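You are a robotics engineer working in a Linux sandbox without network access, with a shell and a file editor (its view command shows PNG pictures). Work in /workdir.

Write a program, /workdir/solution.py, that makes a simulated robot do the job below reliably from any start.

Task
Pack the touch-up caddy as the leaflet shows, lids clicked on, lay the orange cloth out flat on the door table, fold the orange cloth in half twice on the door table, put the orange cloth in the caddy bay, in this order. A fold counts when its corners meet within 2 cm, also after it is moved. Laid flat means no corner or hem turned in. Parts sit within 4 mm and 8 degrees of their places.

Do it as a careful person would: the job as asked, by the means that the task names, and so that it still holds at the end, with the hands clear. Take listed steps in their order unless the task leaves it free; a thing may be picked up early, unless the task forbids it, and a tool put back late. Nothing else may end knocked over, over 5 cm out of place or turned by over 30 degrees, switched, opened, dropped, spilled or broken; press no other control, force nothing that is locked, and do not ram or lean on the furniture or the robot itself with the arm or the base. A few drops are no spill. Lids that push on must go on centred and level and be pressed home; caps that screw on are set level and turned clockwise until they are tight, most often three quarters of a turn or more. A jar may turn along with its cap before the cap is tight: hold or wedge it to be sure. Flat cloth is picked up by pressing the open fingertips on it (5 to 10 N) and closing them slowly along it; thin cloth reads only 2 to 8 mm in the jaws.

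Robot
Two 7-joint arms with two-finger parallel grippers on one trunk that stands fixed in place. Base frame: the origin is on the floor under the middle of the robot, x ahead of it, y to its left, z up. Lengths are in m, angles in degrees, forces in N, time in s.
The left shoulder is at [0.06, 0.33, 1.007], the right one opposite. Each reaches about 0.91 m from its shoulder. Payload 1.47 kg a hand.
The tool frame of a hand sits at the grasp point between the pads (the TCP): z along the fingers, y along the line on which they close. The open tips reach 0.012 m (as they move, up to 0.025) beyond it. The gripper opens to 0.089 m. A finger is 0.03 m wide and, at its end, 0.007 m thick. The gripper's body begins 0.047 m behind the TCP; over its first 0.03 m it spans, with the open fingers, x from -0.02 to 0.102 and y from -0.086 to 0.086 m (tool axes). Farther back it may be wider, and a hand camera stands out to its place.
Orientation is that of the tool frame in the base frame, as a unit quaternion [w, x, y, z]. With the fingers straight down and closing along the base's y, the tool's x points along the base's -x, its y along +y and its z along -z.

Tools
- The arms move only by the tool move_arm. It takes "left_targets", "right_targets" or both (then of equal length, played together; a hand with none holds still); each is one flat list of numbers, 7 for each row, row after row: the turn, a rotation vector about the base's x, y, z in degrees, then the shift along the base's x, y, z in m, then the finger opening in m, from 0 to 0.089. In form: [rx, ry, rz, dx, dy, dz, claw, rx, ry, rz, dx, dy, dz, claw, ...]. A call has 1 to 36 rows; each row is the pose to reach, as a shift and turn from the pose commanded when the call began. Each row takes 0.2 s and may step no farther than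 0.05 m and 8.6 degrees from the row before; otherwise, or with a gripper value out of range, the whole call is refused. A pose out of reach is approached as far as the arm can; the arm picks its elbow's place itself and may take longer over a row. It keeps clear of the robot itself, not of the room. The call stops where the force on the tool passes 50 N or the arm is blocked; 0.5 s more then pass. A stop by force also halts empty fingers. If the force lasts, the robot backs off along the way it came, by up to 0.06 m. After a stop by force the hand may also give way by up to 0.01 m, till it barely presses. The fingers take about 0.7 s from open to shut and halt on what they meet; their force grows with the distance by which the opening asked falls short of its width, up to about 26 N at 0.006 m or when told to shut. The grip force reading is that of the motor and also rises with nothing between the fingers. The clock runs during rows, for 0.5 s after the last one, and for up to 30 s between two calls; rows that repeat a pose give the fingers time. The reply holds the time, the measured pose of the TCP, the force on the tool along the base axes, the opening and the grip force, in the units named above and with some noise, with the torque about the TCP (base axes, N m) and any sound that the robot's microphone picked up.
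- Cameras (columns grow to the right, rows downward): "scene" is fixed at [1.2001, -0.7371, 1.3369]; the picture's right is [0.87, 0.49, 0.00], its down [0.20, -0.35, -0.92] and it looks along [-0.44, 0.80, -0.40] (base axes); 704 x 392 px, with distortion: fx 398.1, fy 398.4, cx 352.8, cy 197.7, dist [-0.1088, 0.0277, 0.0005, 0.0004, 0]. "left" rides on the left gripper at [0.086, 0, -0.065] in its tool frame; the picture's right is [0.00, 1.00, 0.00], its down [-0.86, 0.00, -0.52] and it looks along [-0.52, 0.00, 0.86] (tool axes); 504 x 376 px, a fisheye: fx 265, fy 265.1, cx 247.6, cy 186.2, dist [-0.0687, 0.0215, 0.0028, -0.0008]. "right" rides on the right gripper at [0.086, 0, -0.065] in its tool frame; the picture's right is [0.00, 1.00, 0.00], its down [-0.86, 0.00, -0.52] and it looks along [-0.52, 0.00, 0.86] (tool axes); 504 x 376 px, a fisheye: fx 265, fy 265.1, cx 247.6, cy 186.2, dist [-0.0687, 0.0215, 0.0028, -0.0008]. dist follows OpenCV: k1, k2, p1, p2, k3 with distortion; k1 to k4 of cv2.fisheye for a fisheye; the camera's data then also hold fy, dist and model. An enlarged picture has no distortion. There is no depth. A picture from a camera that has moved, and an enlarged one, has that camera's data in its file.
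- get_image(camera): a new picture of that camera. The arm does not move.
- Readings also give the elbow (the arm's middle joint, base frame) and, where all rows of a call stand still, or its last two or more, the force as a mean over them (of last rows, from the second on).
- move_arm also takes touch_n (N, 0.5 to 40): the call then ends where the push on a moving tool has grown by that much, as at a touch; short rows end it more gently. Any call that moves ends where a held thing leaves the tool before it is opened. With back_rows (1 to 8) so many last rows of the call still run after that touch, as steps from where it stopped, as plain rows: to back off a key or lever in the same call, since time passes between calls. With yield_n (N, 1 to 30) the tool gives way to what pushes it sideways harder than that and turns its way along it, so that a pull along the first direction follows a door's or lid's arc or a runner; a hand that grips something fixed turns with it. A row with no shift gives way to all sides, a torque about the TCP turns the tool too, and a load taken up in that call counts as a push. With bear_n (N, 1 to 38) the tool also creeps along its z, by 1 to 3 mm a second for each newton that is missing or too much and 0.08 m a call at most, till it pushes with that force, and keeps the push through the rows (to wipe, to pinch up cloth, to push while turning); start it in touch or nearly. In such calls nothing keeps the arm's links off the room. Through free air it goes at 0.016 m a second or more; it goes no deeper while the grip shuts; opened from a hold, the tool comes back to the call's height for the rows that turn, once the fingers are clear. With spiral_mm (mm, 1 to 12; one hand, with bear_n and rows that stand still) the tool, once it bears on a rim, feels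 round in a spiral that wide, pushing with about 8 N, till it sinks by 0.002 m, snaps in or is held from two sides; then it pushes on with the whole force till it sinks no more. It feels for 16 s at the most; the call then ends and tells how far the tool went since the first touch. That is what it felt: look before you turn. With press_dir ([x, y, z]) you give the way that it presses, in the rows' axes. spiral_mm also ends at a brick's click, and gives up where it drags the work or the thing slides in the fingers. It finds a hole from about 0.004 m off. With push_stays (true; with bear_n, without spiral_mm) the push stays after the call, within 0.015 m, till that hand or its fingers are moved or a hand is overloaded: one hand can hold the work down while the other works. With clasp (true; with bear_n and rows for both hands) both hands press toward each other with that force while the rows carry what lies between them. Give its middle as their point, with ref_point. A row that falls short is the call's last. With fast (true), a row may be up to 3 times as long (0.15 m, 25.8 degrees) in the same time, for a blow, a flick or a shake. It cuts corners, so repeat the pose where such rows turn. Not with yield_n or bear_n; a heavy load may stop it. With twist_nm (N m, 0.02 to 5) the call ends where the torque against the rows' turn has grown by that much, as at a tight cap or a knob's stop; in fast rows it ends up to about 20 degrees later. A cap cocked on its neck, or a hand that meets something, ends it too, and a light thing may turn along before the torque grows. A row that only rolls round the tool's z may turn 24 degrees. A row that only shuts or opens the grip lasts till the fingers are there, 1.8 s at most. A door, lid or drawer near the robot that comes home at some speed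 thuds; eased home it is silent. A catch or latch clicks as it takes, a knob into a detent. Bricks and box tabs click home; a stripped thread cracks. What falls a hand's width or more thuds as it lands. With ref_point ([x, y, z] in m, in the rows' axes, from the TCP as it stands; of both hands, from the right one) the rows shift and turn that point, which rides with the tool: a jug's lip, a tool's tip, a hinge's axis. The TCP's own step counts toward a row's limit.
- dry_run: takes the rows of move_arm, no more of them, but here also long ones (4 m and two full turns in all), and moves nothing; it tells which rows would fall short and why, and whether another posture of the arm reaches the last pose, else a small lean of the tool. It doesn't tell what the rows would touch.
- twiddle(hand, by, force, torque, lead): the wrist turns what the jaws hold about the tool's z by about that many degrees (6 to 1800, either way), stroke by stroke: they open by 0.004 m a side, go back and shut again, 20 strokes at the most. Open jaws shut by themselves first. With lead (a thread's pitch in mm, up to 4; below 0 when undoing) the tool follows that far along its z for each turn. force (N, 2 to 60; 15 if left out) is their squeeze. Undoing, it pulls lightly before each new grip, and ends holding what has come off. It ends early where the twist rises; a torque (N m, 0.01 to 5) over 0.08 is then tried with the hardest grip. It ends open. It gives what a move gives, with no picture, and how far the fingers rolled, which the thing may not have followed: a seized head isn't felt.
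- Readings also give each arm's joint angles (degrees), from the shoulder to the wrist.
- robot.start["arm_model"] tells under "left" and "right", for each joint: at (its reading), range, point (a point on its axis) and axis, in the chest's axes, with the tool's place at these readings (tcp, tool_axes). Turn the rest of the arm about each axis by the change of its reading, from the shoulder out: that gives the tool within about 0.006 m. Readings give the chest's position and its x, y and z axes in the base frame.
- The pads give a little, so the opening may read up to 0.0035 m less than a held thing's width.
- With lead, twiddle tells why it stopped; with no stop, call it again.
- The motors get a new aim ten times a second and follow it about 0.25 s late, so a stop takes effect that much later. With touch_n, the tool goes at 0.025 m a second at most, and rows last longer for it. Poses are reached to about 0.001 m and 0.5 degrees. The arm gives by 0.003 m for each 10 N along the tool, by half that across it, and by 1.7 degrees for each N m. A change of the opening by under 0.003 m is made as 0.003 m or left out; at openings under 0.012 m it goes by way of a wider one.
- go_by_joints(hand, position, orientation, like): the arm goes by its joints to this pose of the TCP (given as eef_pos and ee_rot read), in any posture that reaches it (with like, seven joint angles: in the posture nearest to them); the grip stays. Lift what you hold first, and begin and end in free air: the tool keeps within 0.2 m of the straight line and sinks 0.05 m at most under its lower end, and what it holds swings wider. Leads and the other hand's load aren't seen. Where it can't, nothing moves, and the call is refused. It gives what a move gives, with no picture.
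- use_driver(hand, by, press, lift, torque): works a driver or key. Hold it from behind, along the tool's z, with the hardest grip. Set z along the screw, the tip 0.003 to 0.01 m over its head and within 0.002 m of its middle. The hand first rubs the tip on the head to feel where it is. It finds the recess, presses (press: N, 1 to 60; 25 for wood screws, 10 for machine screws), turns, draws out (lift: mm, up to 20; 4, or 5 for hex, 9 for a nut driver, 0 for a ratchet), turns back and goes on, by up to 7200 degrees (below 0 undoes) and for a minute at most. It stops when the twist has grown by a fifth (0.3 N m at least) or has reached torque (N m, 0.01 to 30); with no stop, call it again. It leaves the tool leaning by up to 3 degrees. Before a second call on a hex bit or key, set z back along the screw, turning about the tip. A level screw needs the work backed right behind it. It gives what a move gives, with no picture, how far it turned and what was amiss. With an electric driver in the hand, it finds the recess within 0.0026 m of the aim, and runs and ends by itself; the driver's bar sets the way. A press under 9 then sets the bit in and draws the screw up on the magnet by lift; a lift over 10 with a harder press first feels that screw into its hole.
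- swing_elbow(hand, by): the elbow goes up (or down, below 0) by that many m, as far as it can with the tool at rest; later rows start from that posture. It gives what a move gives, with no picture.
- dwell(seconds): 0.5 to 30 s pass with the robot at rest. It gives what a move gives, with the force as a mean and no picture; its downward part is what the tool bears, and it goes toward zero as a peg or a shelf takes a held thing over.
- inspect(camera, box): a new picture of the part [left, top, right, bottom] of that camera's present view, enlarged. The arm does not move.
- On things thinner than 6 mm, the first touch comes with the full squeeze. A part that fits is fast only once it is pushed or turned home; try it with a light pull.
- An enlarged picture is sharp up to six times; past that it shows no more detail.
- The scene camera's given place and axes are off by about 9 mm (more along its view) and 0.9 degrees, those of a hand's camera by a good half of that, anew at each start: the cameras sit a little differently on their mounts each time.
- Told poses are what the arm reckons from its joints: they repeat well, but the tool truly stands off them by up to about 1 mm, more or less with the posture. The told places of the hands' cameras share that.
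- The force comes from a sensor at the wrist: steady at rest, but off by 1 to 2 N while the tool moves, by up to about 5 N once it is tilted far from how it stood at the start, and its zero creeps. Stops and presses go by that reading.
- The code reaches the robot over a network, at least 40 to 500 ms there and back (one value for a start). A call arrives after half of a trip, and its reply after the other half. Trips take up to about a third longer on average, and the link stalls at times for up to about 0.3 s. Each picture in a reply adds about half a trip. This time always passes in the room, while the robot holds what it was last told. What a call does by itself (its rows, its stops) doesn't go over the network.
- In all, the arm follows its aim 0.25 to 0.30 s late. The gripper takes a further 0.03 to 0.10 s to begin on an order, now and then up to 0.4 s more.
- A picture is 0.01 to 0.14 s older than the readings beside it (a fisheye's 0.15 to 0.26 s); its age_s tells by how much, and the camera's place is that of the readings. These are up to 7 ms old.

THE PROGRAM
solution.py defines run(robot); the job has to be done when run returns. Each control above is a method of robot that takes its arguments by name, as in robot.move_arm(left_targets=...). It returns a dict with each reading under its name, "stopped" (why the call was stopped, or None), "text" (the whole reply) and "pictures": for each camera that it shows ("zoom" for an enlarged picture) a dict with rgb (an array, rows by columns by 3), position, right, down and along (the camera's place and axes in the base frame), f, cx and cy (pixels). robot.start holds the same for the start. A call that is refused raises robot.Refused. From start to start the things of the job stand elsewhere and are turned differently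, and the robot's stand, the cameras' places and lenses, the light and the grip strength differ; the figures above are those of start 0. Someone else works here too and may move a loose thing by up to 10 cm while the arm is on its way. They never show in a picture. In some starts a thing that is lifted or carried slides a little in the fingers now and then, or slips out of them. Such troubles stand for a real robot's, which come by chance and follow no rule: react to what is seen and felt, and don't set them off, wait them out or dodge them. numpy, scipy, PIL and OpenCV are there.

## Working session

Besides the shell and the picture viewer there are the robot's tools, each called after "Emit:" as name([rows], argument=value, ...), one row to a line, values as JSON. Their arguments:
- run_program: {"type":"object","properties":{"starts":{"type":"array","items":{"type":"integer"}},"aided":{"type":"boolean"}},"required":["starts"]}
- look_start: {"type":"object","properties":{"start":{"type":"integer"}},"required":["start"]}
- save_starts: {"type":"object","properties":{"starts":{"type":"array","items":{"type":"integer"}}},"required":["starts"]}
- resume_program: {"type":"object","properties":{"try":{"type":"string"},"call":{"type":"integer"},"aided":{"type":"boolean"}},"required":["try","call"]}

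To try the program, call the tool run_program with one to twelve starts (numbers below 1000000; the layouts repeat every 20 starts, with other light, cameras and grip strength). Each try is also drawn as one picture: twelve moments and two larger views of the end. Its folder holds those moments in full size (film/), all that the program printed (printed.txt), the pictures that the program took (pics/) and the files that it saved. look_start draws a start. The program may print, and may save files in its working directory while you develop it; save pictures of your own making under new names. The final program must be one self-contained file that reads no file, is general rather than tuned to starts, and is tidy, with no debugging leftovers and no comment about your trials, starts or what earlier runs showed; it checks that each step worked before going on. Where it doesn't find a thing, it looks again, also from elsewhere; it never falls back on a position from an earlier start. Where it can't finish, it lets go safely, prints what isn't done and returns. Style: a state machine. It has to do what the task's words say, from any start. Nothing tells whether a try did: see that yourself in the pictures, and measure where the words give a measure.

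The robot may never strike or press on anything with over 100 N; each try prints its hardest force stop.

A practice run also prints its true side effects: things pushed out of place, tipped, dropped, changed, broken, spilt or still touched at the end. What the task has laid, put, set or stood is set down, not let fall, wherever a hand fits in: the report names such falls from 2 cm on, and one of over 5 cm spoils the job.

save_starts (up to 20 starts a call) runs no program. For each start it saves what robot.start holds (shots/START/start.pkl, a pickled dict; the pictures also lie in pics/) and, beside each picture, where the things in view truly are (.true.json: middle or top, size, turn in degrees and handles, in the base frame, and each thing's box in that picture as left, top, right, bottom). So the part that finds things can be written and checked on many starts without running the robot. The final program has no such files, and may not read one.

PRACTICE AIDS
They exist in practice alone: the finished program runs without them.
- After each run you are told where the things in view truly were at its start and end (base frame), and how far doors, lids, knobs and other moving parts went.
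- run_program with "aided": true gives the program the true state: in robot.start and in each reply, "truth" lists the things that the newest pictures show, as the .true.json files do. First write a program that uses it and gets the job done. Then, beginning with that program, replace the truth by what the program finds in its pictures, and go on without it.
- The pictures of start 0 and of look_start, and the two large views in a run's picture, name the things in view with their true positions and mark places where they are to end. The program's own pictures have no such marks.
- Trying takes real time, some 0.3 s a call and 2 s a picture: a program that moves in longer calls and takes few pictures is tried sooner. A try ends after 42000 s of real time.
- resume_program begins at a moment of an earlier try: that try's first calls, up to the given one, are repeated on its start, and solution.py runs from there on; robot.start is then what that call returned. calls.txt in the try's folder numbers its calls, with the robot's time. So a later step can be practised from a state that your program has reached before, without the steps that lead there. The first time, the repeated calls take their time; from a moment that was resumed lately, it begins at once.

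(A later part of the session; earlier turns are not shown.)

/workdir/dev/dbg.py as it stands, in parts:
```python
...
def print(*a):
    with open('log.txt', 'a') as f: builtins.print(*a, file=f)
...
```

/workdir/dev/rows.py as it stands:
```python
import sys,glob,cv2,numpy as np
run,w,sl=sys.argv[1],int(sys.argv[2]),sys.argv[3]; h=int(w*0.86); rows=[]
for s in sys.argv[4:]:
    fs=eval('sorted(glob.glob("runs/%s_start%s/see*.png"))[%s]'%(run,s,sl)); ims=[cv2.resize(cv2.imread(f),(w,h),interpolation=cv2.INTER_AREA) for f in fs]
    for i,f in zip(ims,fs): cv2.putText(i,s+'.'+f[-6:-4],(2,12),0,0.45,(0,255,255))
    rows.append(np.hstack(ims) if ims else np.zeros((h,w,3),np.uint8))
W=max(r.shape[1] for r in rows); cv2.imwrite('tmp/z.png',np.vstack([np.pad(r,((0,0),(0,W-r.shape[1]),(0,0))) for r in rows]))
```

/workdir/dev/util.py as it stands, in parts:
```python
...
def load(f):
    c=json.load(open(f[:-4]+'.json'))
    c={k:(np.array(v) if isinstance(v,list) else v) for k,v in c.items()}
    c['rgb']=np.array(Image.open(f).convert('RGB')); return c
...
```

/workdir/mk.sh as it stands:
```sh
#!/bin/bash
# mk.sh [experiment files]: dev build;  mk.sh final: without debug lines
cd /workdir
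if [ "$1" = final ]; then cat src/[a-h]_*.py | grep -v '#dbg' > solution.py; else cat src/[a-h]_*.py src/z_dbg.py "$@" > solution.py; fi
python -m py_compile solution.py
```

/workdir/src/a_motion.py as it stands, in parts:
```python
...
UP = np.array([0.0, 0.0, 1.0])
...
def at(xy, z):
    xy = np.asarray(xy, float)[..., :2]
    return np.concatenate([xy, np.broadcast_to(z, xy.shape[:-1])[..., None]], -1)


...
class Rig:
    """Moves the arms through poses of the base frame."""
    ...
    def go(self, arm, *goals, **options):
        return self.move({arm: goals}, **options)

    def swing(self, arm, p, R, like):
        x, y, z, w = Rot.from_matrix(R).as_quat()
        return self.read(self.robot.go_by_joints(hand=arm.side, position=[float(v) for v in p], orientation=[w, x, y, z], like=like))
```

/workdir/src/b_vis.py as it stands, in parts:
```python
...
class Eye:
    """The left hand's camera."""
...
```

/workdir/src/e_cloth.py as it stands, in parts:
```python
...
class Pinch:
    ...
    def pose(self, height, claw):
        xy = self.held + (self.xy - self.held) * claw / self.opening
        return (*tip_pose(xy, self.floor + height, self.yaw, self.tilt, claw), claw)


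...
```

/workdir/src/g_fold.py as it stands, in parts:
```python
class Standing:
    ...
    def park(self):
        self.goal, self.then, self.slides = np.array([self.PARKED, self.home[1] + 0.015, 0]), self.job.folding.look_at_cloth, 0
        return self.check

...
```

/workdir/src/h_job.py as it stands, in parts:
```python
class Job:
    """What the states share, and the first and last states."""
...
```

View /workdir/tmp/z.png

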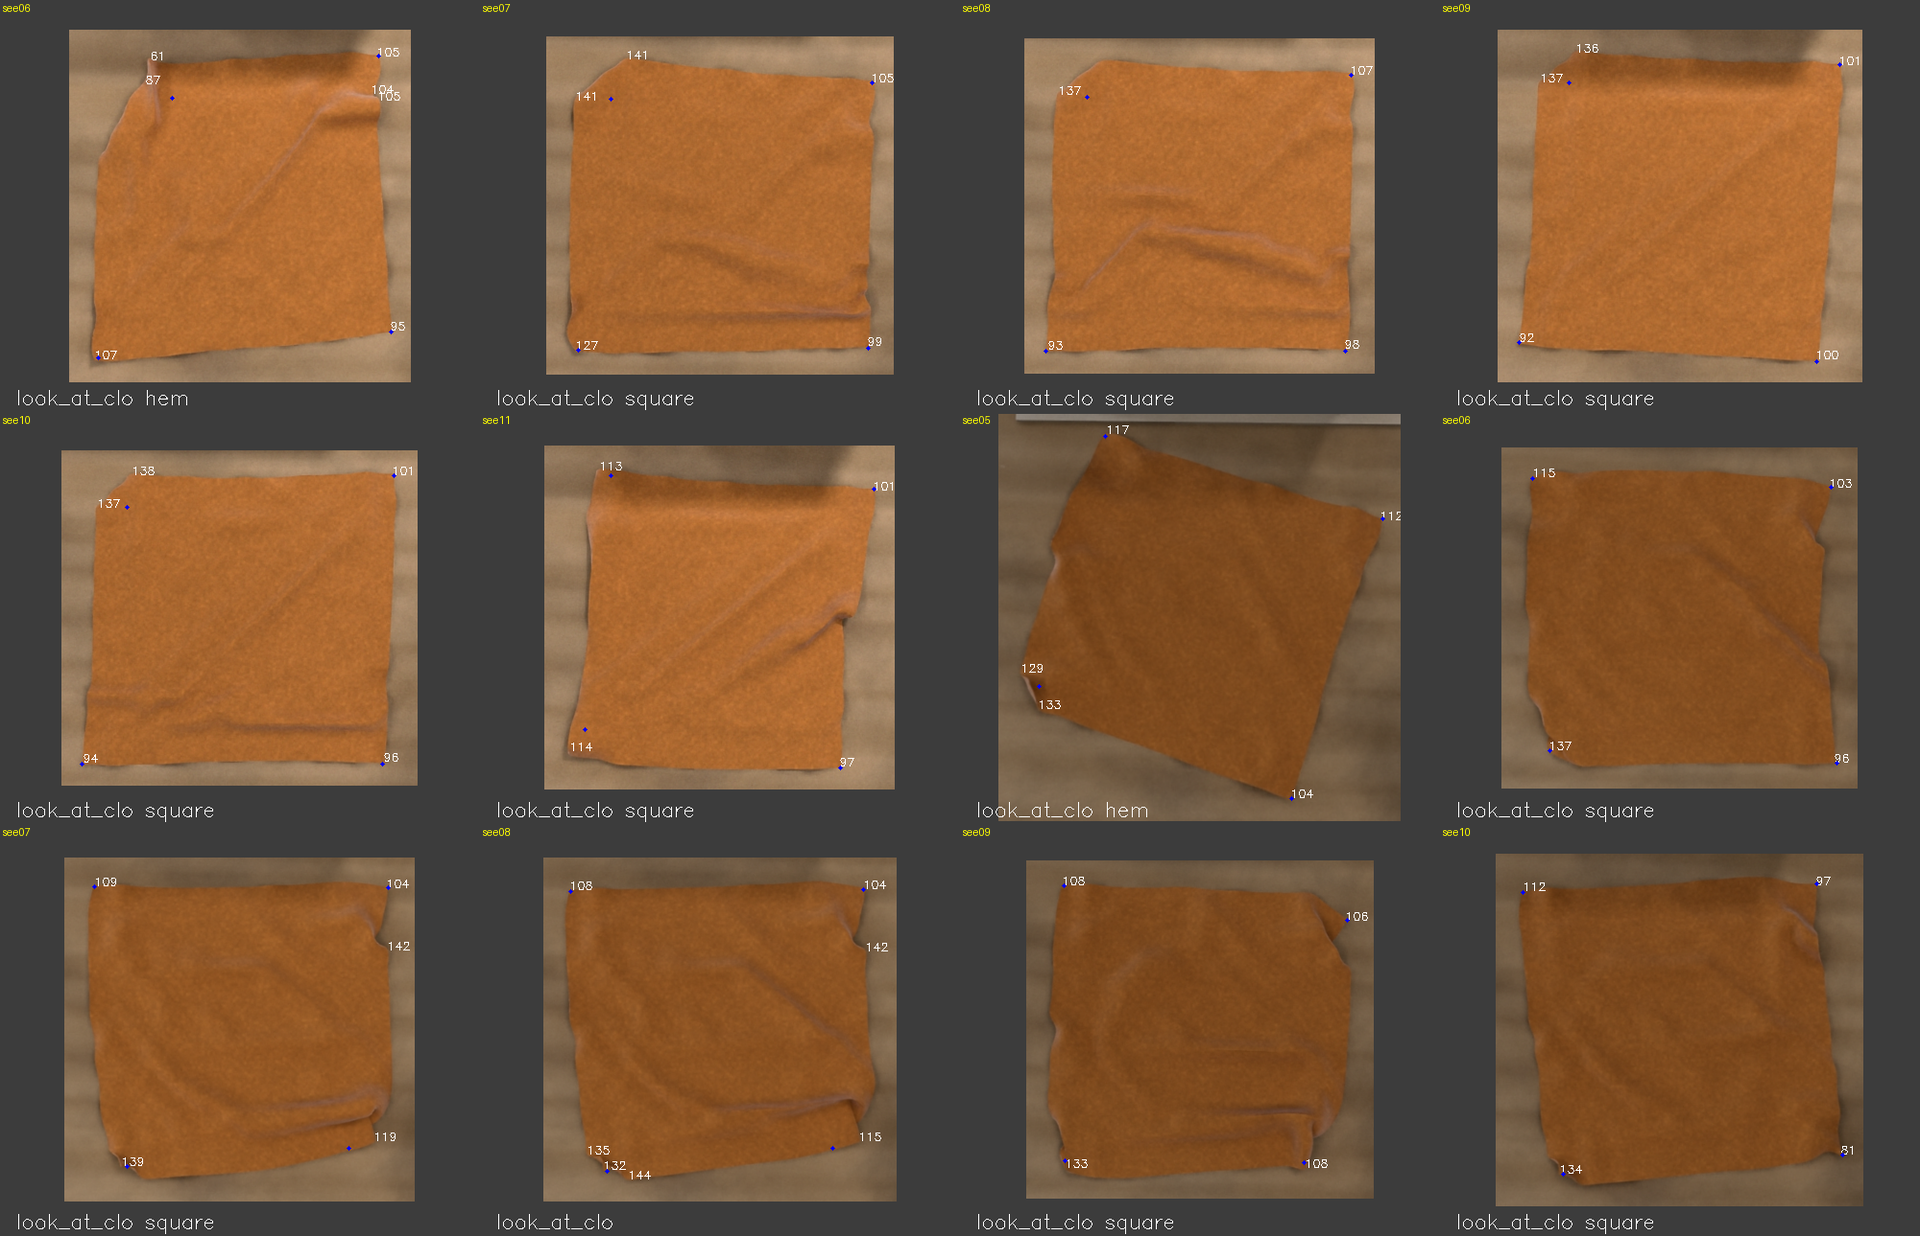

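```bash
cd /workdir; for s in 23 30 32 35 37 39 40; do echo "=== $s"; awk '/^> note_place/{f=1} f' runs/023_start$s/log.txt | awk '/^> give_up/{exit} {print}' | grep -E "^(SEE|taut|pinch|  !move)" | sed -E 's/look_at_cloth //; s/np.float64//g; s/ d \[.*z \[/ z [/; s/sides/s/; s/share//; s/stopped in row//' | cut -c1-150; done
```

```text
=== 23
SEE 0 find_heap None t 358.1  0.310 s [182. 167. 230. 140.] gaps [15. 27. 15. 29.] 0.32 z [1. 2. 7. 1.]
SEE 1 None t 387.8  0.305 s [177. 168. 225. 117.] gaps [11. 30. 15. 15.] 0.32 z [1. 2. 7. 1.]
pinch None [([0.768, 0.39], 41, (6.0), 0.0029)]
  !move 415.0 {'left': array([ -0.,   4., -12.])} []
SEE 2 one hand t 417.8  0.365 s [206. 164. 277. 143.] gaps [13. 16.  6. 15.] 0.36 z [1. 1. 1. 1.]
pinch None [([0.639, 0.142], -39, (0.0), 0.0)]
SEE 3 one hand t 439.6  0.370 s [209. 168. 284. 135.] gaps [14. 17.  6. 18.] 0.37 z [1. 1. 1. 1.]
pinch None [([0.649, 0.149], -42, (0.0), 0.0)]
SEE 4 one hand t 459.6  0.373 s [209. 166. 283. 140.] gaps [14. 15.  2. 18.] 0.37 z [1. 1. 1. 1.]
pinch None [([0.652, 0.15], -43, (0.0), 0.0)]
SEE 5 one hand t 481.3  0.375 s [208. 169. 287. 141.] gaps [15. 14.  4. 18.] 0.37 z [1. 1. 1. 1.]
pinch None [([0.657, 0.152], -44, (0.0), 0.0)]
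SEE 6 one hand t 503.1  0.375 s [204. 171. 288. 140.] gaps [15. 15.  4. 17.] 0.37 z [1. 1. 1. 1.]
pinch None [([0.664, 0.155], -48, (0.0), 0.0)]
SEE 7 one hand t 519.1  0.378 s [198. 174. 296. 142.] gaps [12. 18.  7. 16.] 0.38 z [1. 1. 1. 1.]
pinch None [([0.668, 0.157], -49, (0.0), 0.0)]
SEE 8 one hand t 544.9  0.377 s [198. 171. 293. 149.] gaps [13. 15. 10. 15.] 0.38 z [1. 1. 1. 1.]
pinch None [([0.587, -0.058], 0, (0.0), 0.0032)]
  !move 569.4 {'left': array([-2.,  2., -7.])} []
SEE 9 one hand t 572.2  0.350 s [200. 173. 258. 135.] gaps [13. 31. 16. 26.] 0.35 z [1. 0. 5. 1.]
pinch None [([0.529, -0.028], -77, (0.0), 0.0029)]
SEE 10 one hand t 600.4  0.650 s [226. 314. 213. 301.] gaps [21. 41. 30. 55.] 0.64 z [1. 1. 1. 4.]
pinch None [([0.587, 0.232], -7, (0.0), 0.002), ([0.55, -0.062], -7, (0.0), 0.0023)]
taut diagonal True 0.305 0.002 0.0023
SEE 11 diagonal t 624.0  0.622 s [281. 328. 276. 346.] gaps [159.  27.   5.  57.] 0.62 z [1. 1. 1. 5.]
=== 30
SEE 0 find_heap None t 267.7  0.283 s [183. 110. 233. 157.] gaps [14. 15. 19. 26.] 0.28 z [ 1.  3. 36.  1.]
pinch None [([0.667, 0.32], -14, (0.0), 0.0019)]
  !move 287.0 {'left': array([ -9.,  -0., -35.])} []
SEE 1 find_heap one hand t 290.4  0.417 s [220. 362. 179. 323.] gaps [ 60. 106.  27.   2.] 0.42 z [ 1.  1.  4. 12.]
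SEE 2 one hand t 317.6  0.418 s [220. 361. 183. 325.] gaps [ 60. 106.  30.   2.] 0.42 z [ 1.  1.  4. 12.]
pinch None [([0.549, 0.407], 88, (0.0), 0.0019)]
SEE 3 one hand t 340.9  0.667 s [216. 333. 317. 198.] gaps [ 9. 92. 24. 15.] 0.65 z [1. 3. 1. 5.]
pinch None [([0.601, 0.217], -9, (0.0), 0.0026), ([0.554, -0.063], -9, (0.0), 0.0026)]
taut diagonal True 0.303 0.0026 0.0026
SEE 4 diagonal t 363.2  0.520 s [214. 398. 159. 334.] gaps [ 16.  15.  29. 124.] 0.52 z [5. 3. 9. 4.]
pinch None [([0.482, 0.291], 53, (0.0), 0.0016), ([0.615, 0.188], 53, (16.0), 0.0019)]
taut hem False 0.222 0.0016 0.0019
SEE 5 hem t 390.2  0.878 s [326. 309. 292. 245.] gaps [22. 12. 15.  7.] 0.85 z [ 1. 20.  2. 10.]
pinch None [([0.502, 0.244], -4, (0.0), 0.0019), ([0.485, -0.007], -4, (0.0), 0.0026)]
taut square True 0.207 0.0019 0.0026
SEE 6 square t 412.4  0.900 s [299. 299. 266. 303.] gaps [ 9. 19.  2.  5.] 0.87 z [2. 6. 1. 1.]
pinch None [([0.718, 0.203], -5, (0.0), 0.0019), ([0.7, -0.002], -5, (12.0), 0.0019)]
taut square False 0.177 0.0019 0.0019
SEE 7 square t 436.5  0.915 s [329. 304. 255. 318.] gaps [25. 15. 15.  4.] 0.88 z [ 2. 16.  1.  1.]
pinch None [([0.483, 0.241], -4, (0.0), 0.0019), ([0.466, -0.007], -4, (0.0), 0.0019)]
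taut square True 0.22 0.0019 0.0019
SEE 8 square t 460.4  0.962 s [313. 311. 302. 292.] gaps [10.  6.  6.  3.] 0.93 z [2. 5. 1. 1.]
pinch None [([0.708, 0.217], 2, (0.0), 0.0019), ([0.715, -0.024], 2, (10.0), 0.0019)]
taut square False 0.209 0.0019 0.0019
SEE 9 square t 485.9  1.018 s [309. 312. 313. 314.] gaps [3. 7. 5. 2.] 0.98 z [1. 7. 3. 1.]
pinch None [([0.603, 0.265], 90, (0.0), 0.0019), ([0.604, -0.021], 90, (0.0), 0.0019)]
SEE 11 check_first_fold None t 511.0  0.519 s [316. 154. 320. 158.] gaps [11.  5.  3.  2.] 0.51 z [ 1.  1. 11.  3.]
  !move 517.0 {'left': array([-0., -0., 78.]), 'right': array([-13., -22.,  88.])} []
SEE 12 check_first_fold None t 522.0  0.519 s [316. 154. 320. 158.] gaps [11.  5.  4.  2.] 0.51 z [ 1.  1. 11.  3.]
  !move 526.9 {'left': array([-0., -0., 77.]), 'right': array([-14., -21.,  87.])} []
SEE 13 check_first_fold None t 531.9  0.519 s [316. 154. 320. 158.] gaps [11.  5.  3.  2.] 0.51 z [ 1.  1. 11.  3.]
  !move 536.4 {'left': array([ 0.,  0., 77.]), 'right': array([-14., -21.,  87.])} []
=== 32
SEE 0 find_heap None t 347.4  0.259 s [184. 122. 182. 179.] gaps [29. 15. 40. 16.] 0.26 z [ 1. 14. 43. 56.]
pinch None [([0.719, 0.328], -61, (0.0), 0.0024)]
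  !move 370.4 {'left': array([-10.,   0., -49.])} []
SEE 1 find_heap one hand t 374.9  0.323 s [113. 285. 126. 240.] gaps [13. 37. 14. 10.] 0.32 z [ 1. 18.  2.  1.]
SEE 2 one hand t 408.6  0.323 s [112. 286. 129. 240.] gaps [14. 45. 11. 12.] 0.32 z [ 1. 18.  2.  1.]
pinch None [([0.671, 0.436], 13, (0.0), 0.002)]
  !move 434.4 {'left': array([ -0.,  11., -50.])} []
SEE 3 one hand t 438.5  0.386 s [316.  46. 240. 253.] gaps [15. 13. 22. 60.] 0.38 z [ 6.  5.  1. 29.]
pinch None [([0.618, 0.12], 47, (0.0), 0.0015)]
  !move 461.5 {'left': array([ -0.,  10., -49.])} []
SEE 4 one hand t 465.0  0.415 s [168. 375. 186. 299.] gaps [19. 51. 43. 83.] 0.41 z [13.  1.  1.  1.]
pinch None [([0.516, 0.183], 15, (0.0), 0.0116), ([0.595, -0.105], 15, (0.0), 0.002)]
taut diagonal True 0.338 0.0116 0.002
SEE 5 diagonal t 492.7  0.485 s [411. 260. 199. 201.] gaps [ 20.  15. 124.  30.] 0.48 z [25.  1.  1. 12.]
pinch None [([0.48, 0.227], 32, (0.0), 0.002), ([0.608, 0.019], 32, (0.0), 0.002)]
taut hem False 0.224 0.002 0.002
SEE 6 hem t 521.5  0.965 s [280. 312. 321. 308.] gaps [11. 10. 12.  6.] 0.93 z [1. 3. 1. 9.]
pinch None [([0.486, 0.168], -2, (0.0), 0.002), ([0.479, -0.052], -2, (0.0), 0.002)]
taut square True 0.191 0.002 0.002
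SEE 7 square t 547.6  0.877 s [270. 288. 295. 315.] gaps [ 0. 24.  8. 11.] 0.85 z [1. 1. 1. 9.]
pinch None [([0.683, 0.201], 6, (0.0), 0.002), ([0.711, -0.052], 6, (6.0), 0.002)]
taut square False 0.222 0.002 0.002
SEE 8 square t 576.5  0.979 s [281. 311. 327. 311.] gaps [15. 11.  6.  1.] 0.96 z [1. 1. 1. 9.]
pinch None [([0.465, 0.176], 0, (0.0), 0.002), ([0.465, -0.046], 0, (0.0), 0.002)]
taut square True 0.191 0.002 0.002
SEE 9 square t 602.9  0.934 s [304. 288. 287. 324.] gaps [ 7. 22. 10.  5.] 0.9 z [ 1.  1.  1. 10.]
pinch None [([0.712, 0.185], 0, (0.0), 0.002), ([0.712, -0.079], 0, (4.0), 0.002)]
taut square False 0.223 0.002 0.002
SEE 10 square t 632.5  0.954 s [313. 270. 308. 330.] gaps [ 4. 15. 18. 10.] 0.93 z [ 1.  1.  1. 12.]
pinch None [([0.461, 0.174], 2, (0.0), 0.002), ([0.47, -0.036], 2, (0.0), 0.002)]
taut square True 0.19 0.002 0.002
SEE 11 square t 660.2  0.959 s [310. 296. 296. 316.] gaps [ 3. 19.  7. 13.] 0.93 z [ 1.  1.  1. 11.]
=== 35
SEE 0 find_heap None t 241.6  0.184 s [121. 174. 140. 109.] gaps [12. 15. 15.  7.] 0.21 z [ 1. 16. 46. 34.]
pinch None [([0.668, 0.381], -65, (0.0), 0.0027)]
  !move 266.5 {'left': array([ -9.,   3., -42.])} []
SEE 1 find_heap one hand t 269.8  0.322 s [260. 215. 223.  57.] gaps [29. 17.  6.  1.] 0.33 z [ 1. 15.  1.  1.]
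SEE 2 one hand t 296.3  0.333 s [290. 232. 239.  24.] gaps [45. 19. 15.  9.] 0.33 z [ 1. 15.  1.  1.]
pinch None [([0.66, 0.477], 52, (0.0), 0.002)]
SEE 3 one hand t 322.7  0.440 s [247. 276. 221. 306.] gaps [ 0. 70. 77. 76.] 0.43 z [10. 22.  1.  3.]
pinch None [([0.581, 0.206], -16, (0.0), 0.0024)]
SEE 4 one hand t 343.4  0.766 s [326. 323. 312. 181.] gaps [ 7. 45.  1. 40.] 0.74 z [2. 5. 1. 5.]
  !move 351.7 {'left': array([-3., 14., -4.]), 'right': array([ 17., -20.,  -3.])} []
pinch fell short [([0.66, 0.246], 33, (0.0), 0.002), ([0.708, 0.174], 33, (30.0), 0.0041)]
  !move 353.1 {'left': array([ 13.,  -8., -14.]), 'right': array([  3.,   1., -13.])} ['stops so far: 1, the hardest at 53 N', ' 4 (left hand): the fo
SEE 5 None t 358.9  0.698 s [294. 341. 267. 159.] gaps [30. 42.  7. 22.] 0.68 z [1. 4. 1. 1.]
pinch None [([0.727, 0.178], -81, (0.0), 0.0037), ([0.436, 0.134], -81, (0.0), 0.002)]
taut diagonal True 0.299 0.0037 0.002
SEE 6 diagonal t 383.8  0.525 s [200. 302. 316. 297.] gaps [133.  40.  21.  16.] 0.51 z [23. 34.  1.  1.]
pinch None [([0.455, 0.25], 2, (0.0), 0.0085), ([0.463, -0.006], 2, (0.0), 0.002)]
taut hem True 0.33 0.0088 0.002
SEE 7 hem t 407.8  0.451 s [260. 319. 307. 300.] gaps [182.  66.  13.  15.] 0.45 z [1. 4. 2. 1.]
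pinch None [([0.472, 0.273], 2, (0.0), 0.002), ([0.482, -0.037], 2, (0.0), 0.0024)]
taut diagonal True 0.305 0.002 0.0024
SEE 8 diagonal t 429.9  0.437 s [400. 209. 400. 209.] gaps [ 21. 122. 148.  15.] 0.44 z [ 3. 16.  1.  0.]
pinch None [([0.454, 0.269], 46, (0.0), 0.0024), ([0.618, 0.109], 46, (6.0), 0.0024)]
taut hem False 0.233 0.0024 0.0024
SEE 9 hem t 456.3  0.705 s [270. 270. 272. 238.] gaps [19.  2.  9. 36.] 0.69 z [ 1. 23.  3.  2.]
pinch None [([0.757, 0.228], 1, (4.0), 0.002), ([0.761, 0.015], 1, (26.0), 0.0037)]
taut square False 0.192 0.002 0.0037
SEE 10 square t 480.7  0.656 s [261. 255. 248. 250.] gaps [14. 12. 12. 39.] 0.63 z [ 3. 10.  1.  3.]
pinch None [([0.76, 0.209], -64, (8.0), 0.0027), ([0.535, 0.016], -49, (0.0), 0.0024)]
taut diagonal True 0.29 0.0027 0.0024
SEE 11 diagonal t 502.9  0.439 s [203. 388. 197. 255.] gaps [ 15.  22. 119.  22.] 0.44 z [23. 12.  1.  2.]
=== 37
SEE 0 find_heap None t 361.7  0.292 s [180. 132. 219. 163.] gaps [24. 15. 19. 23.] 0.29 z [1. 6. 1. 1.]
  !move 366.4 {'left': array([ 2.,  7., 49.])} ['the left forearm leant on something, up to 53 N', 'hardest press of base, trunk or arm so far: 52 N',
SEE 1 find_heap None t 370.0  0.293 s [182. 131. 219. 165.] gaps [24. 15. 19. 24.] 0.29 z [1. 6. 1. 1.]
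  !move 374.9 {'left': array([ 2.,  4., 38.])} ['the left forearm leant on something, up to 54 N', 'hardest press of base, trunk or arm so far: 53 N',
SEE 2 find_heap None t 378.5  0.291 s [180. 134. 219. 163.] gaps [24.  6. 18. 22.] 0.29 z [1. 6. 1. 1.]
  !move 383.6 {'left': array([-6., -1., 72.])} ['the left forearm leant on something, up to 74 N', 'hardest press of base, trunk or arm so far: 72 N',
SEE 3 find_heap None t 387.7  0.292 s [180. 133. 219. 163.] gaps [24. 15. 18. 22.] 0.29 z [1. 6. 1. 1.]
  !move 392.8 {'left': array([-8., -4., 71.])} ['the left forearm leant on something, up to 51 N', 'hardest press of base, trunk or arm so far: 72 N',
SEE 4 find_heap None t 396.8  0.291 s [179. 133. 219. 163.] gaps [24. 15. 19. 22.] 0.29 z [1. 6. 1. 1.]
  !move 402.2 {'left': array([-4.,  4., 33.])} ['the left forearm leant on something, up to 54 N', 'hardest press of base, trunk or arm so far: 72 N',
SEE 5 find_heap None t 406.4  0.291 s [180. 133. 219. 163.] gaps [24. 15. 18. 22.] 0.29 z [1. 6. 1. 1.]
  !move 412.3 {'left': array([-1.,  2., -2.])} ['the left forearm leant on something, up to 58 N', 'hardest press of base, trunk or arm so far: 72 N',
pinch  3 (left hand): the arm was blocked (forearm on something outside); the commanded pose is now the measured one [([0.717, 0.428], -24, (0.0), 0.0
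  !move 414.5 {'left': array([-1.,  3., 14.])} ['the left forearm leant on something, up to 50 N', 'hardest press of base, trunk or arm so far: 72 N',
SEE 6 find_heap None t 418.5  0.291 s [173. 124. 219. 180.] gaps [25. 15. 20. 15.] 0.3 z [1. 6. 1. 1.]
  !move 423.3 {'left': array([-29., -20., 115.])} ['the left forearm leant on something, up to 51 N', 'hardest press of base, trunk or arm so far: 72 
  !move 425.3 {'left': array([-3., 10., 44.])} ['the left forearm leant on something, up to 53 N', 'hardest press of base, trunk or arm so far: 72 N',
SEE 7 find_heap None t 428.1  0.291 s [175. 120. 219. 182.] gaps [26. 15. 20. 15.] 0.3 z [1. 6. 1. 1.]
pinch None [([0.711, 0.437], -33, (0.0), 0.0016)]
  !move 465.2 {'left': array([-54.,   2.,  56.])} ['the left forearm leant on something, up to 52 N', 'hardest press of base, trunk or arm so far: 72 
  !move 468.2 {'left': array([-12.,   1., -53.])} ['hardest press of base, trunk or arm so far: 72 N', 'stops so far: 10']
SEE 8 find_heap one hand t 471.3  0.405 s [211. 214. 326. 133.] gaps [39. 51. 19. 15.] 0.43 z [1. 4. 1. 4.]
SEE 9 one hand t 500.9  0.403 s [242. 186. 318. 154.] gaps [68. 38. 23. 15.] 0.43 z [1. 4. 1. 4.]
pinch None [([0.71, 0.485], -8, (0.0), 0.0029)]
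  !move 524.8 {'left': array([-2.,  1., -9.])} ['hardest press of base, trunk or arm so far: 72 N', 'stops so far: 10']
SEE 10 one hand t 527.8  0.343 s [122. 218. 165. 255.] gaps [ 3. 39. 15. 13.] 0.33 z [ 1. 13. 21.  1.]
pinch None [([0.57, 0.112], 0, (0.0), 0.0032)]
SEE 11 one hand t 556.8  0.544 s [353. 241. 203. 176.] gaps [43. 15. 16. 16.] 0.53 z [1. 6. 9. 7.]
=== 39
SEE 0 find_heap None t 298.1  0.292 s [189. 138. 211. 142.] gaps [19.  2. 15. 12.] 0.29 z [ 1.  2. 52.  4.]
  !move 303.1 {'left': array([-1., -9., 55.])} ['the left forearm leant on something, up to 52 N', 'hardest press of base, trunk or arm so far: 51 N',
SEE 1 find_heap None t 307.2  0.288 s [185. 140. 210. 142.] gaps [17.  0. 15. 11.] 0.29 z [ 1.  2. 52.  4.]
  !move 312.1 {'left': array([ -8., -16.,  69.])} ['the left forearm leant on something, up to 53 N', 'hardest press of base, trunk or arm so far: 52 
SEE 2 find_heap None t 316.1  0.283 s [183. 140. 202. 140.] gaps [20.  0. 14. 10.] 0.28 z [ 1.  2. 52.  6.]
pinch None [([0.626, 0.354], 13, (0.0), 0.0021)]
  !move 335.0 {'left': array([ -9.,   1., -39.])} ['hardest press of base, trunk or arm so far: 52 N', 'stops so far: 2']
SEE 3 find_heap one hand t 338.4  0.286 s [236.  94. 314. 143.] gaps [15. 45. 20.  5.] 0.29 z [ 1.  3.  5. 27.]
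SEE 4 one hand t 366.4  0.302 s [251.  98. 371. 172.] gaps [42. 49. 40.  3.] 0.29 z [ 1.  3.  5. 27.]
pinch None [([0.67, 0.429], 17, (0.0), 0.0021)]
SEE 5 one hand t 388.9  0.365 s [324. 126. 174. 188.] gaps [15. 25. 15. 15.] 0.37 z [ 1.  1.  3. 20.]
pinch None [([0.567, 0.231], 40, (0.0), 0.0044)]
SEE 6 one hand t 415.8  0.419 s [329. 213. 301. 198.] gaps [110.  44.   3.  37.] 0.42 z [ 1.  4. 24.  1.]
pinch None [([0.549, 0.235], 10, (0.0), 0.0017), ([0.6, -0.056], 10, (0.0), 0.0027)]
taut diagonal True 0.278 0.0017 0.0027
SEE 7 diagonal t 438.1  0.526 s [280. 274. 255. 354.] gaps [136.  15.  30.  71.] 0.52 z [ 1.  1. 35.  1.]
pinch None [([0.52, 0.292], 18, (0.0), 0.0021), ([0.595, 0.063], 18, (0.0), 0.0023)]
taut hem False 0.22 0.0021 0.0023
SEE 8 hem t 464.3  0.949 s [303. 305. 298. 315.] gaps [ 5.  6. 41.  7.] 0.91 z [ 1.  1.  1. 10.]
pinch None [([0.492, 0.187], 7, (0.0), 0.0021), ([0.523, -0.056], 7, (0.0), 0.0023)]
taut square True 0.222 0.0021 0.0023
SEE 9 square t 487.5  0.925 s [300. 294. 293. 305.] gaps [ 4.  3. 28.  7.] 0.89 z [1. 1. 3. 5.]
pinch None [([0.705, 0.256], -4, (0.0), 0.0021), ([0.689, 0.028], -4, (12.0), 0.0021)]
taut square False 0.19 0.0021 0.0021
SEE 10 square t 513.4  0.946 s [308. 281. 301. 322.] gaps [ 3.  2. 34.  5.] 0.91 z [1. 1. 1. 5.]
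pinch None [([0.472, 0.196], 5, (0.0), 0.0021), ([0.491, -0.025], 5, (0.0), 0.0023)]
taut square True 0.205 0.0021 0.0023
SEE 11 square t 536.0  0.902 s [313. 271. 289. 312.] gaps [ 4.  2. 36.  7.] 0.87 z [1. 3. 3. 4.]
=== 40
SEE 0 find_heap None t 347.8  0.277 s [191. 118. 235. 148.] gaps [15. 19. 15. 20.] 0.27 z [ 1.  2. 36.  1.]
SEE 1 None t 375.8  0.281 s [187. 122. 245. 141.] gaps [15. 20. 20. 14.] 0.27 z [ 1.  2. 36.  1.]
pinch None [([0.756, 0.459], -22, (6.0), 0.0026)]
  !move 399.9 {'left': array([-1.,  2., -9.])} []
SEE 2 one hand t 403.6  0.324 s [187. 200. 159. 184.] gaps [ 4. 36. 37. 14.] 0.32 z [9. 1. 0. 1.]
pinch None [([0.622, 0.124], -25, (0.0), 0.0019)]
  !move 427.9 {'left': array([-0.,  4., -8.])} []
SEE 3 one hand t 430.6  0.556 s [260. 289. 260. 337.] gaps [  0.  23. 166.  31.] 0.54 z [10.  1.  8. 13.]
pinch None [([0.705, 0.163], -22, (0.0), 0.0115), ([0.615, -0.063], -22, (0.0), 0.0026)]
taut hem False 0.246 0.0115 0.0026
SEE 4 hem t 458.0  0.673 s [370. 302. 306. 300.] gaps [  2.  10. 149.  68.] 0.66 z [ 2.  1.  5. 19.]
pinch None [([0.687, 0.279], 8, (0.0), 0.0019), ([0.737, -0.059], 8, (10.0), 0.0026)]
taut diagonal False 0.361 0.0019 0.0029
SEE 5 diagonal t 483.3  0.661 s [374. 344. 314. 333.] gaps [  1.  55. 175.  80.] 0.65 z [1. 1. 5. 5.]
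pinch None [([0.705, 0.277], -46, (0.0), 0.0019), ([0.532, 0.111], -46, (0.0), 0.0019)]
taut hem True 0.221 0.0019 0.0019
SEE 6 hem t 508.9  0.886 s [307. 319. 297. 256.] gaps [21.  2. 17.  0.] 0.85 z [2. 1. 3. 6.]
pinch None [([0.7, 0.177], 4, (0.0), 0.0016), ([0.714, -0.018], 4, (10.0), 0.0019)]
taut square False 0.255 0.0016 0.0019
SEE 7 square t 537.5  0.999 s [310. 318. 316. 300.] gaps [16.  6. 19.  5.] 0.96 z [ 2.  1.  3. 19.]
pinch None [([0.463, 0.212], 0, (0.0), 0.0019), ([0.464, -0.047], 0, (0.0), 0.0019)]
taut square True 0.223 0.0019 0.0019
SEE 8 square t 561.2  0.928 s [303. 310. 276. 309.] gaps [15.  4.  5. 13.] 0.9 z [ 1.  1.  2. 13.]
pinch None [([0.716, 0.25], -4, (0.0), 0.0019), ([0.7, 0.002], -4, (12.0), 0.0)]
SEE 9 None t 576.4  0.973 s [315. 300. 313. 300.] gaps [ 3. 15. 16. 16.] 0.94 z [ 3.  1.  2. 14.]
pinch None [([0.719, 0.22], -3, (0.0), 0.0019), ([0.704, -0.032], -3, (8.0), 0.0019)]
taut square False 0.239 0.0026 0.0019
SEE 10 square t 602.2  0.967 s [312. 313. 306. 297.] gaps [17.  6. 15. 11.] 0.93 z [ 1.  1.  1. 28.]
pinch None [([0.465, 0.212], 2, (0.0), 0.0019), ([0.473, -0.041], 2, (0.0), 0.0019)]
taut square True 0.223 0.0019 0.0019
SEE 11 square t 624.4  0.923 s [302. 310. 280. 303.] gaps [15.  5. 15.  9.] 0.88 z [ 1.  1.  2. 26.]
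```

```bash
cd /workdir; python dev/rows.py 023 280 0:7 23 37 35 39 40 32
```

```text
(no output)
```

View /workdir/tmp/z.png

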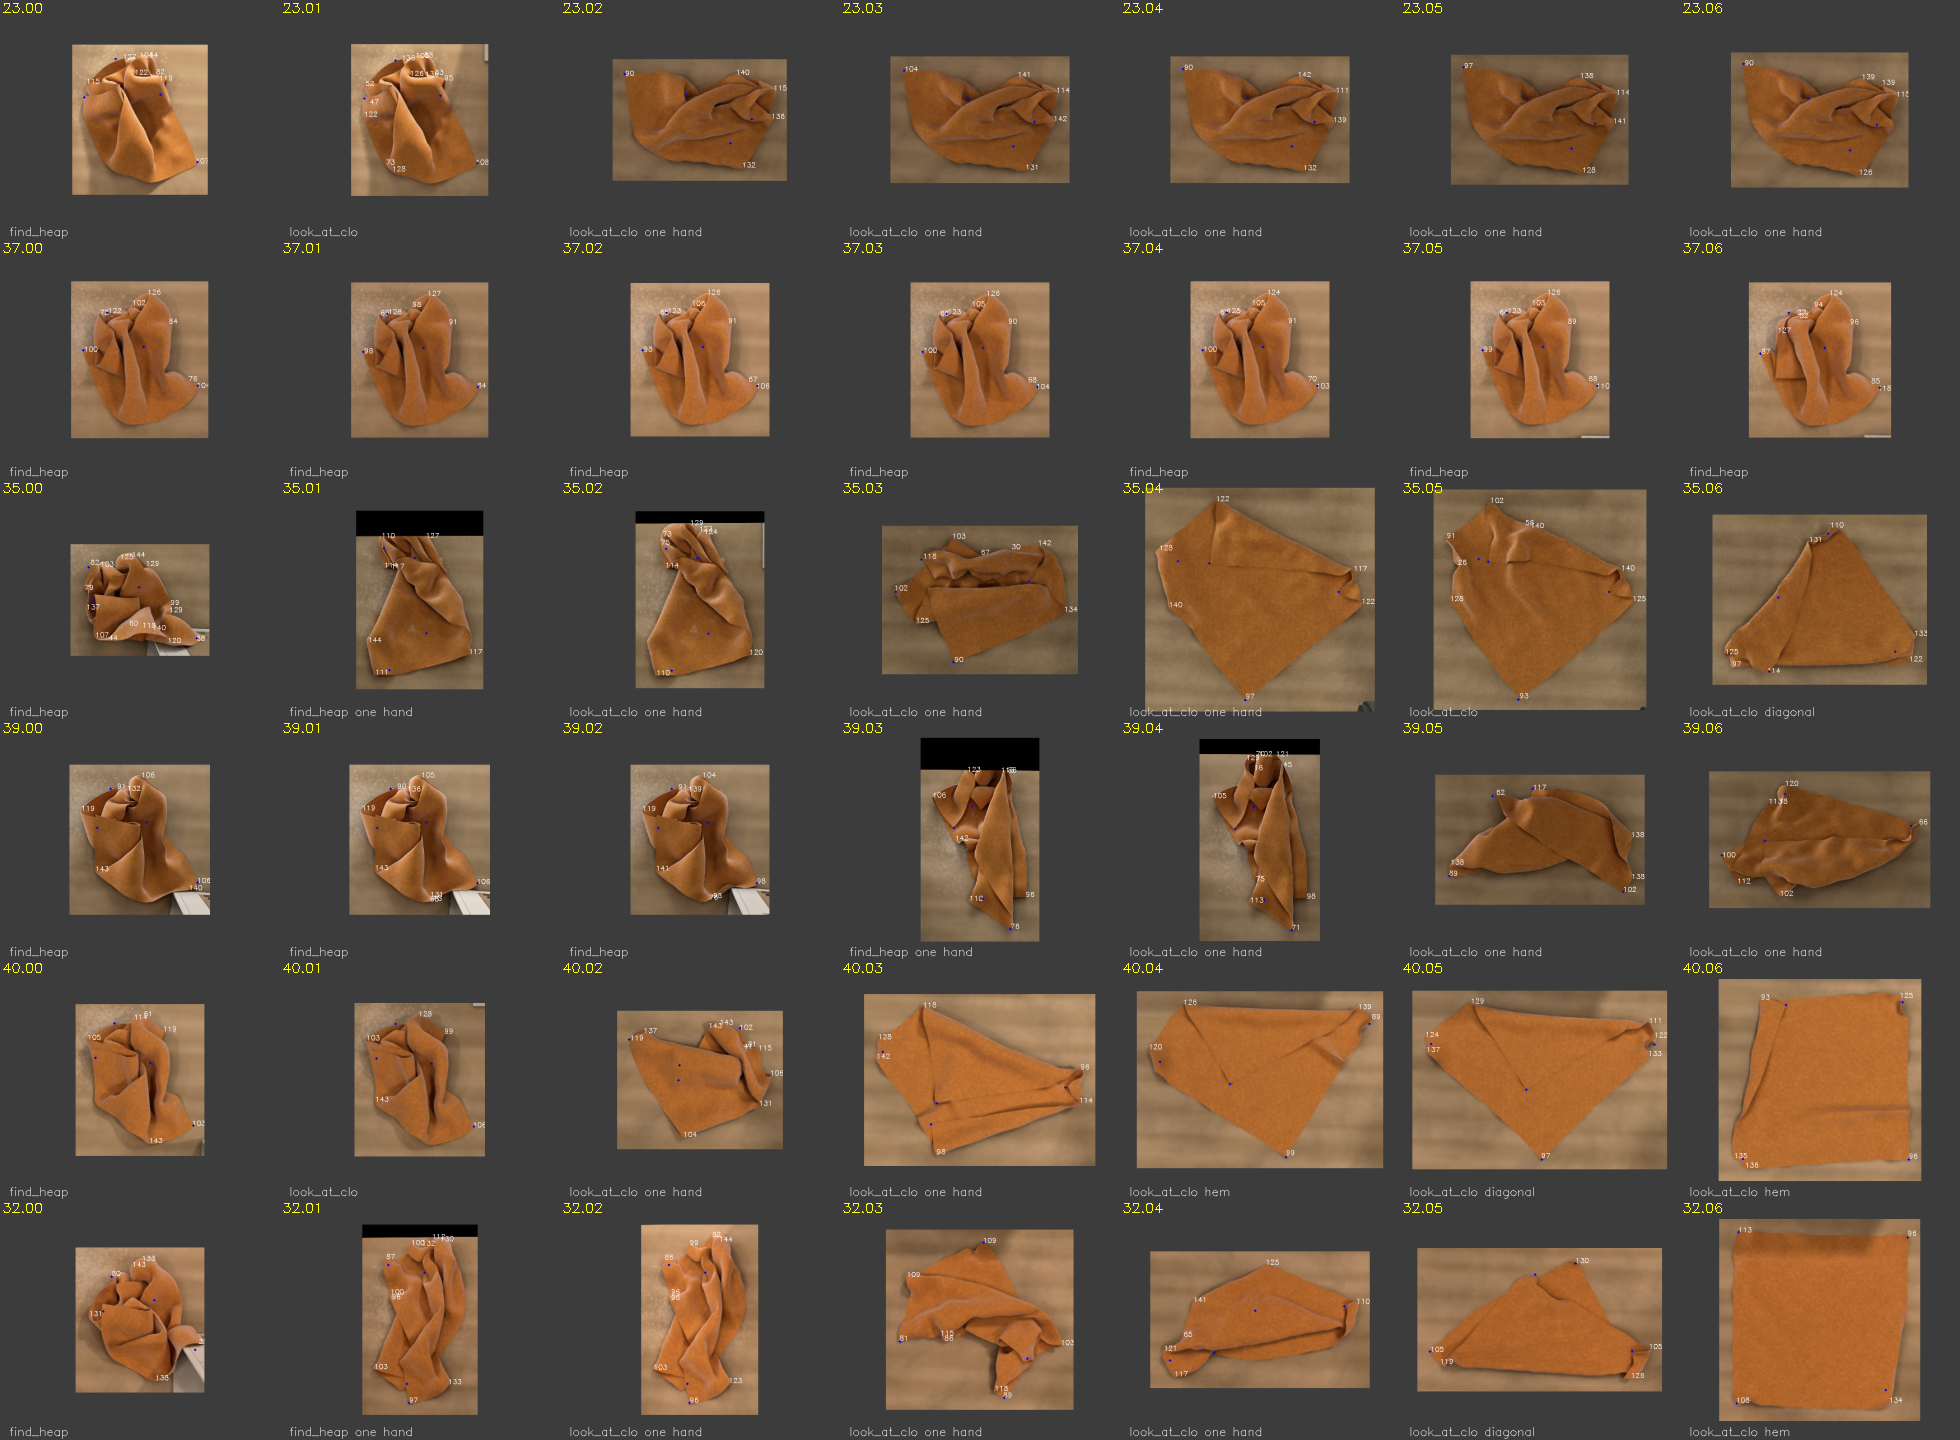

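```bash
cd /workdir; python - <<'E'
import json,glob,numpy as np
for s in range(20):
    T={}
    for f in glob.glob(f'shots/{s}/pics/*.true.json'):
        d=json.load(open(f)); d=d if isinstance(d,list) else d.get('things',d)
        for t in d: T.setdefault(t['name'],t)
    if s==0:
        for n,t in T.items(): print(n,{k:v for k,v in t.items() if k not in('box','name')})
    L=T.get('leaflet'); c=T.get('orange cloth'); ts=[t for n,t in T.items() if 'shirt' in n]
    print(s,L['centre'],L['yaw'],'cloth',c.get('centre'),c.get('size'),ts and (ts[0].get('centre'),ts[0].get('size')))
E
```

```text
white touch-up jar {'centre': [0.47, 0.748, 0.906], 'size': [0.035, 0.035, 0.043], 'yaw': 90.0, 'tilt': 0, 'foot_top_z': [0.885, 0.928]}
white wax stick {'centre': [0.59, 0.68, 0.892], 'size': [0.048, 0.014, 0.014], 'yaw': 90.0, 'tilt': 0, 'foot_top_z': [0.885, 0.899]}
sage touch-up jar {'centre': [0.47, 0.612, 0.906], 'size': [0.035, 0.035, 0.043], 'yaw': 90.0, 'tilt': 0, 'foot_top_z': [0.885, 0.928]}
sage wax stick {'centre': [0.59, 0.748, 0.892], 'size': [0.048, 0.014, 0.014], 'yaw': 90.0, 'tilt': 0, 'foot_top_z': [0.885, 0.899]}
walnut touch-up jar {'centre': [0.47, 0.68, 0.906], 'size': [0.035, 0.035, 0.043], 'yaw': 90.0, 'tilt': 0, 'foot_top_z': [0.885, 0.928]}
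walnut wax stick {'centre': [0.59, 0.612, 0.892], 'size': [0.048, 0.014, 0.014], 'yaw': 90.0, 'tilt': 0, 'foot_top_z': [0.885, 0.899]}
stain marker {'centre': [0.5, 0.646, 0.921], 'size': [0.015, 0.015, 0.072], 'yaw': 90.0, 'tilt': 0, 'foot_top_z': [0.885, 0.957]}
jar lid {'centre': [0.53, 0.612, 0.891], 'size': [0.037, 0.037, 0.012], 'yaw': 90.0, 'tilt': 0, 'foot_top_z': [0.885, 0.897]}
orange cloth {'centre': [0.712, 0.401, 0.9], 'corners': [[0.58, 0.378, 0.895], [0.613, 0.295, 0.881], [0.784, 0.347, 0.881], [0.756, 0.482, 0.902]], 'top_z': 0.941, 'own_corners': [[0.725, 0.371, 0.881], [0.796, 0.436, 0.882], [0.734, 0.47, 0.916], [0.613, 0.295, 0.881]], 'lies_open': 0.27}
door table {'top': [0.7, 0.5, 0.88], 'size': [1.24, 0.6], 'yaw': 90.0}
caddy bay {'top': [0.531, 0.68, 0.885], 'size': [0.22, 0.199], 'yaw': 90.0}
leaflet {'centre': [0.491, 0.071, 1.013], 'size': [0.42, 0.193, 0.265], 'yaw': 90.0, 'tilt': 0, 'foot_top_z': [0.88, 1.145]}
0 [0.491, 0.071, 1.013] 90.0 cloth [0.712, 0.401, 0.9] None []
1 [0.534, 0.081, 1.013] 87.0 cloth [0.627, 0.358, 0.899] None ([0.556, -0.252, 0.918], None)
2 [0.51, 0.027, 1.013] 86.0 cloth [0.69, 0.305, 0.901] None []
3 [0.47, 0.07, 1.013] 90.0 cloth [0.733, 0.427, 0.899] None ([0.556, -0.252, 0.918], None)
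4 [0.508, 0.084, 1.013] 92.0 cloth [0.735, 0.378, 0.9] None ([0.556, -0.252, 0.918], None)
5 [0.492, 0.083, 1.013] 92.0 cloth [0.67, 0.346, 0.903] None []
6 [0.498, 0.08, 1.013] 93.0 cloth [0.634, 0.336, 0.903] None []
7 [0.487, 0.085, 1.013] 88.0 cloth [0.669, 0.398, 0.899] None []
8 [0.488, 0.073, 1.013] 90.0 cloth [0.641, 0.341, 0.902] None []
9 [0.537, -0.015, 1.013] 92.0 cloth [0.695, 0.285, 0.899] None []
10 [0.485, 0.072, 1.013] 89.0 cloth [0.749, 0.396, 0.901] None ([0.556, -0.252, 0.918], None)
11 [0.538, -0.017, 1.013] 82.0 cloth [0.691, 0.309, 0.901] None []
12 [0.543, 0.023, 1.013] 89.0 cloth [0.669, 0.29, 0.901] None []
13 [0.485, 0.074, 1.013] 91.0 cloth [0.705, 0.364, 0.902] None ([0.556, -0.252, 0.918], None)
14 [0.547, 0.077, 1.013] 93.0 cloth [0.73, 0.419, 0.897] None ([0.556, -0.252, 0.918], None)
15 [0.478, 0.086, 1.013] 88.0 cloth [0.618, 0.329, 0.905] None ([0.556, -0.252, 0.918], None)
16 [0.51, 0.081, 1.013] 83.0 cloth [0.604, 0.365, 0.9] None ([0.556, -0.252, 0.918], None)
17 [0.47, 0.07, 1.013] 90.0 cloth [0.726, 0.369, 0.9] None []
18 [0.502, 0.077, 1.013] 88.0 cloth [0.625, 0.361, 0.899] None ([0.556, -0.252, 0.918], None)
19 [0.517, 0.083, 1.013] 86.0 cloth [0.726, 0.36, 0.901] None ([0.556, -0.252, 0.918], None)
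```

View /workdir/start0/pics/000_scene.png

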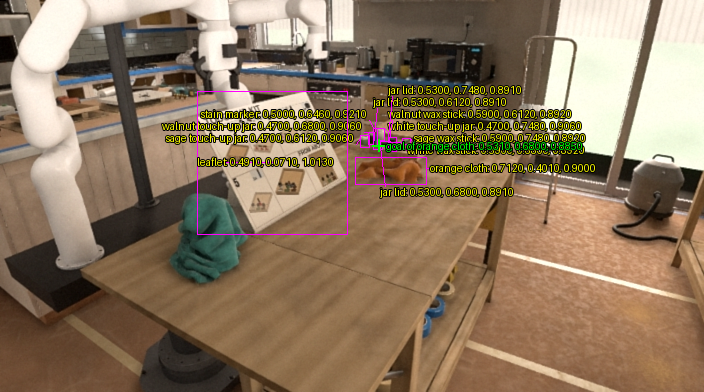

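```bash
cd /workdir; awk '$2+0>112 && $2+0<130' runs/023_start29/calls.txt; cat > dev/x7.py <<'E'
def run(robot):
    rig = Rig(robot); eye = Eye(rig); arm = rig.left
    print(robot.start['text']); print(robot.start['left_joint angles'], robot.start['left_elbow'])
    def show(tag): print(tag, rig.reply['text'].replace('\n', ' | ')[:900])
    p, R = eye.pose([0.7, 0.58, 1.11], 10, 28)
    rig.go(arm, (at(arm.p, max(arm.p[2], 1.0)), None), (p, R, 0.07), still=1); show('A')
    print(robot.dry_run(left_targets=[0, 0, 0, -0.1, -0.1, 0.05, 0.07])['text'])
    rig.go(arm, eye.pose([0.59, 0.51, 1.11], 10, 28), still=1); show('B')
    rig.go(arm, (arm.p + 0.05 * UP, None), still=1); show('C')
    try:
        rig.swing(arm, *eye.pose([0.55, 0.58, 1.29], 0, 25), Job.LEFT_POSTURE); show('D')
    except robot.Refused as e: print('refused', e)
    rig.go(arm, eye.pose([0.59, 0.51, 1.11], 10, 28), still=1); show('E')
    rig.go(arm, eye.pose([0.95, 0.71, 1.11], 10, 28), still=1); show('F')
    rig.go(arm, (arm.p + 0.05 * UP, None), still=1); show('G')
    rig.go(arm, (arm.p - (0.05, 0, 0), None), still=1); show('H')
E
./mk.sh dev/x7.py
```

```text
90 113.5 s move_arm
91 114.4 s move_arm
92 115.7 s move_arm
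93 116.5 s move_arm
94 117.2 s move_arm
95 118.5 s move_arm
96 119.2 s move_arm
97 120.0 s move_arm
98 121.3 s move_arm
99 123.5 s move_arm
100 125.5 s move_arm
101 125.5 s inspect
102 125.6 s inspect
103 127.2 s move_arm
104 127.2 s inspect
105 128.3 s move_arm
106 128.4 s inspect
```

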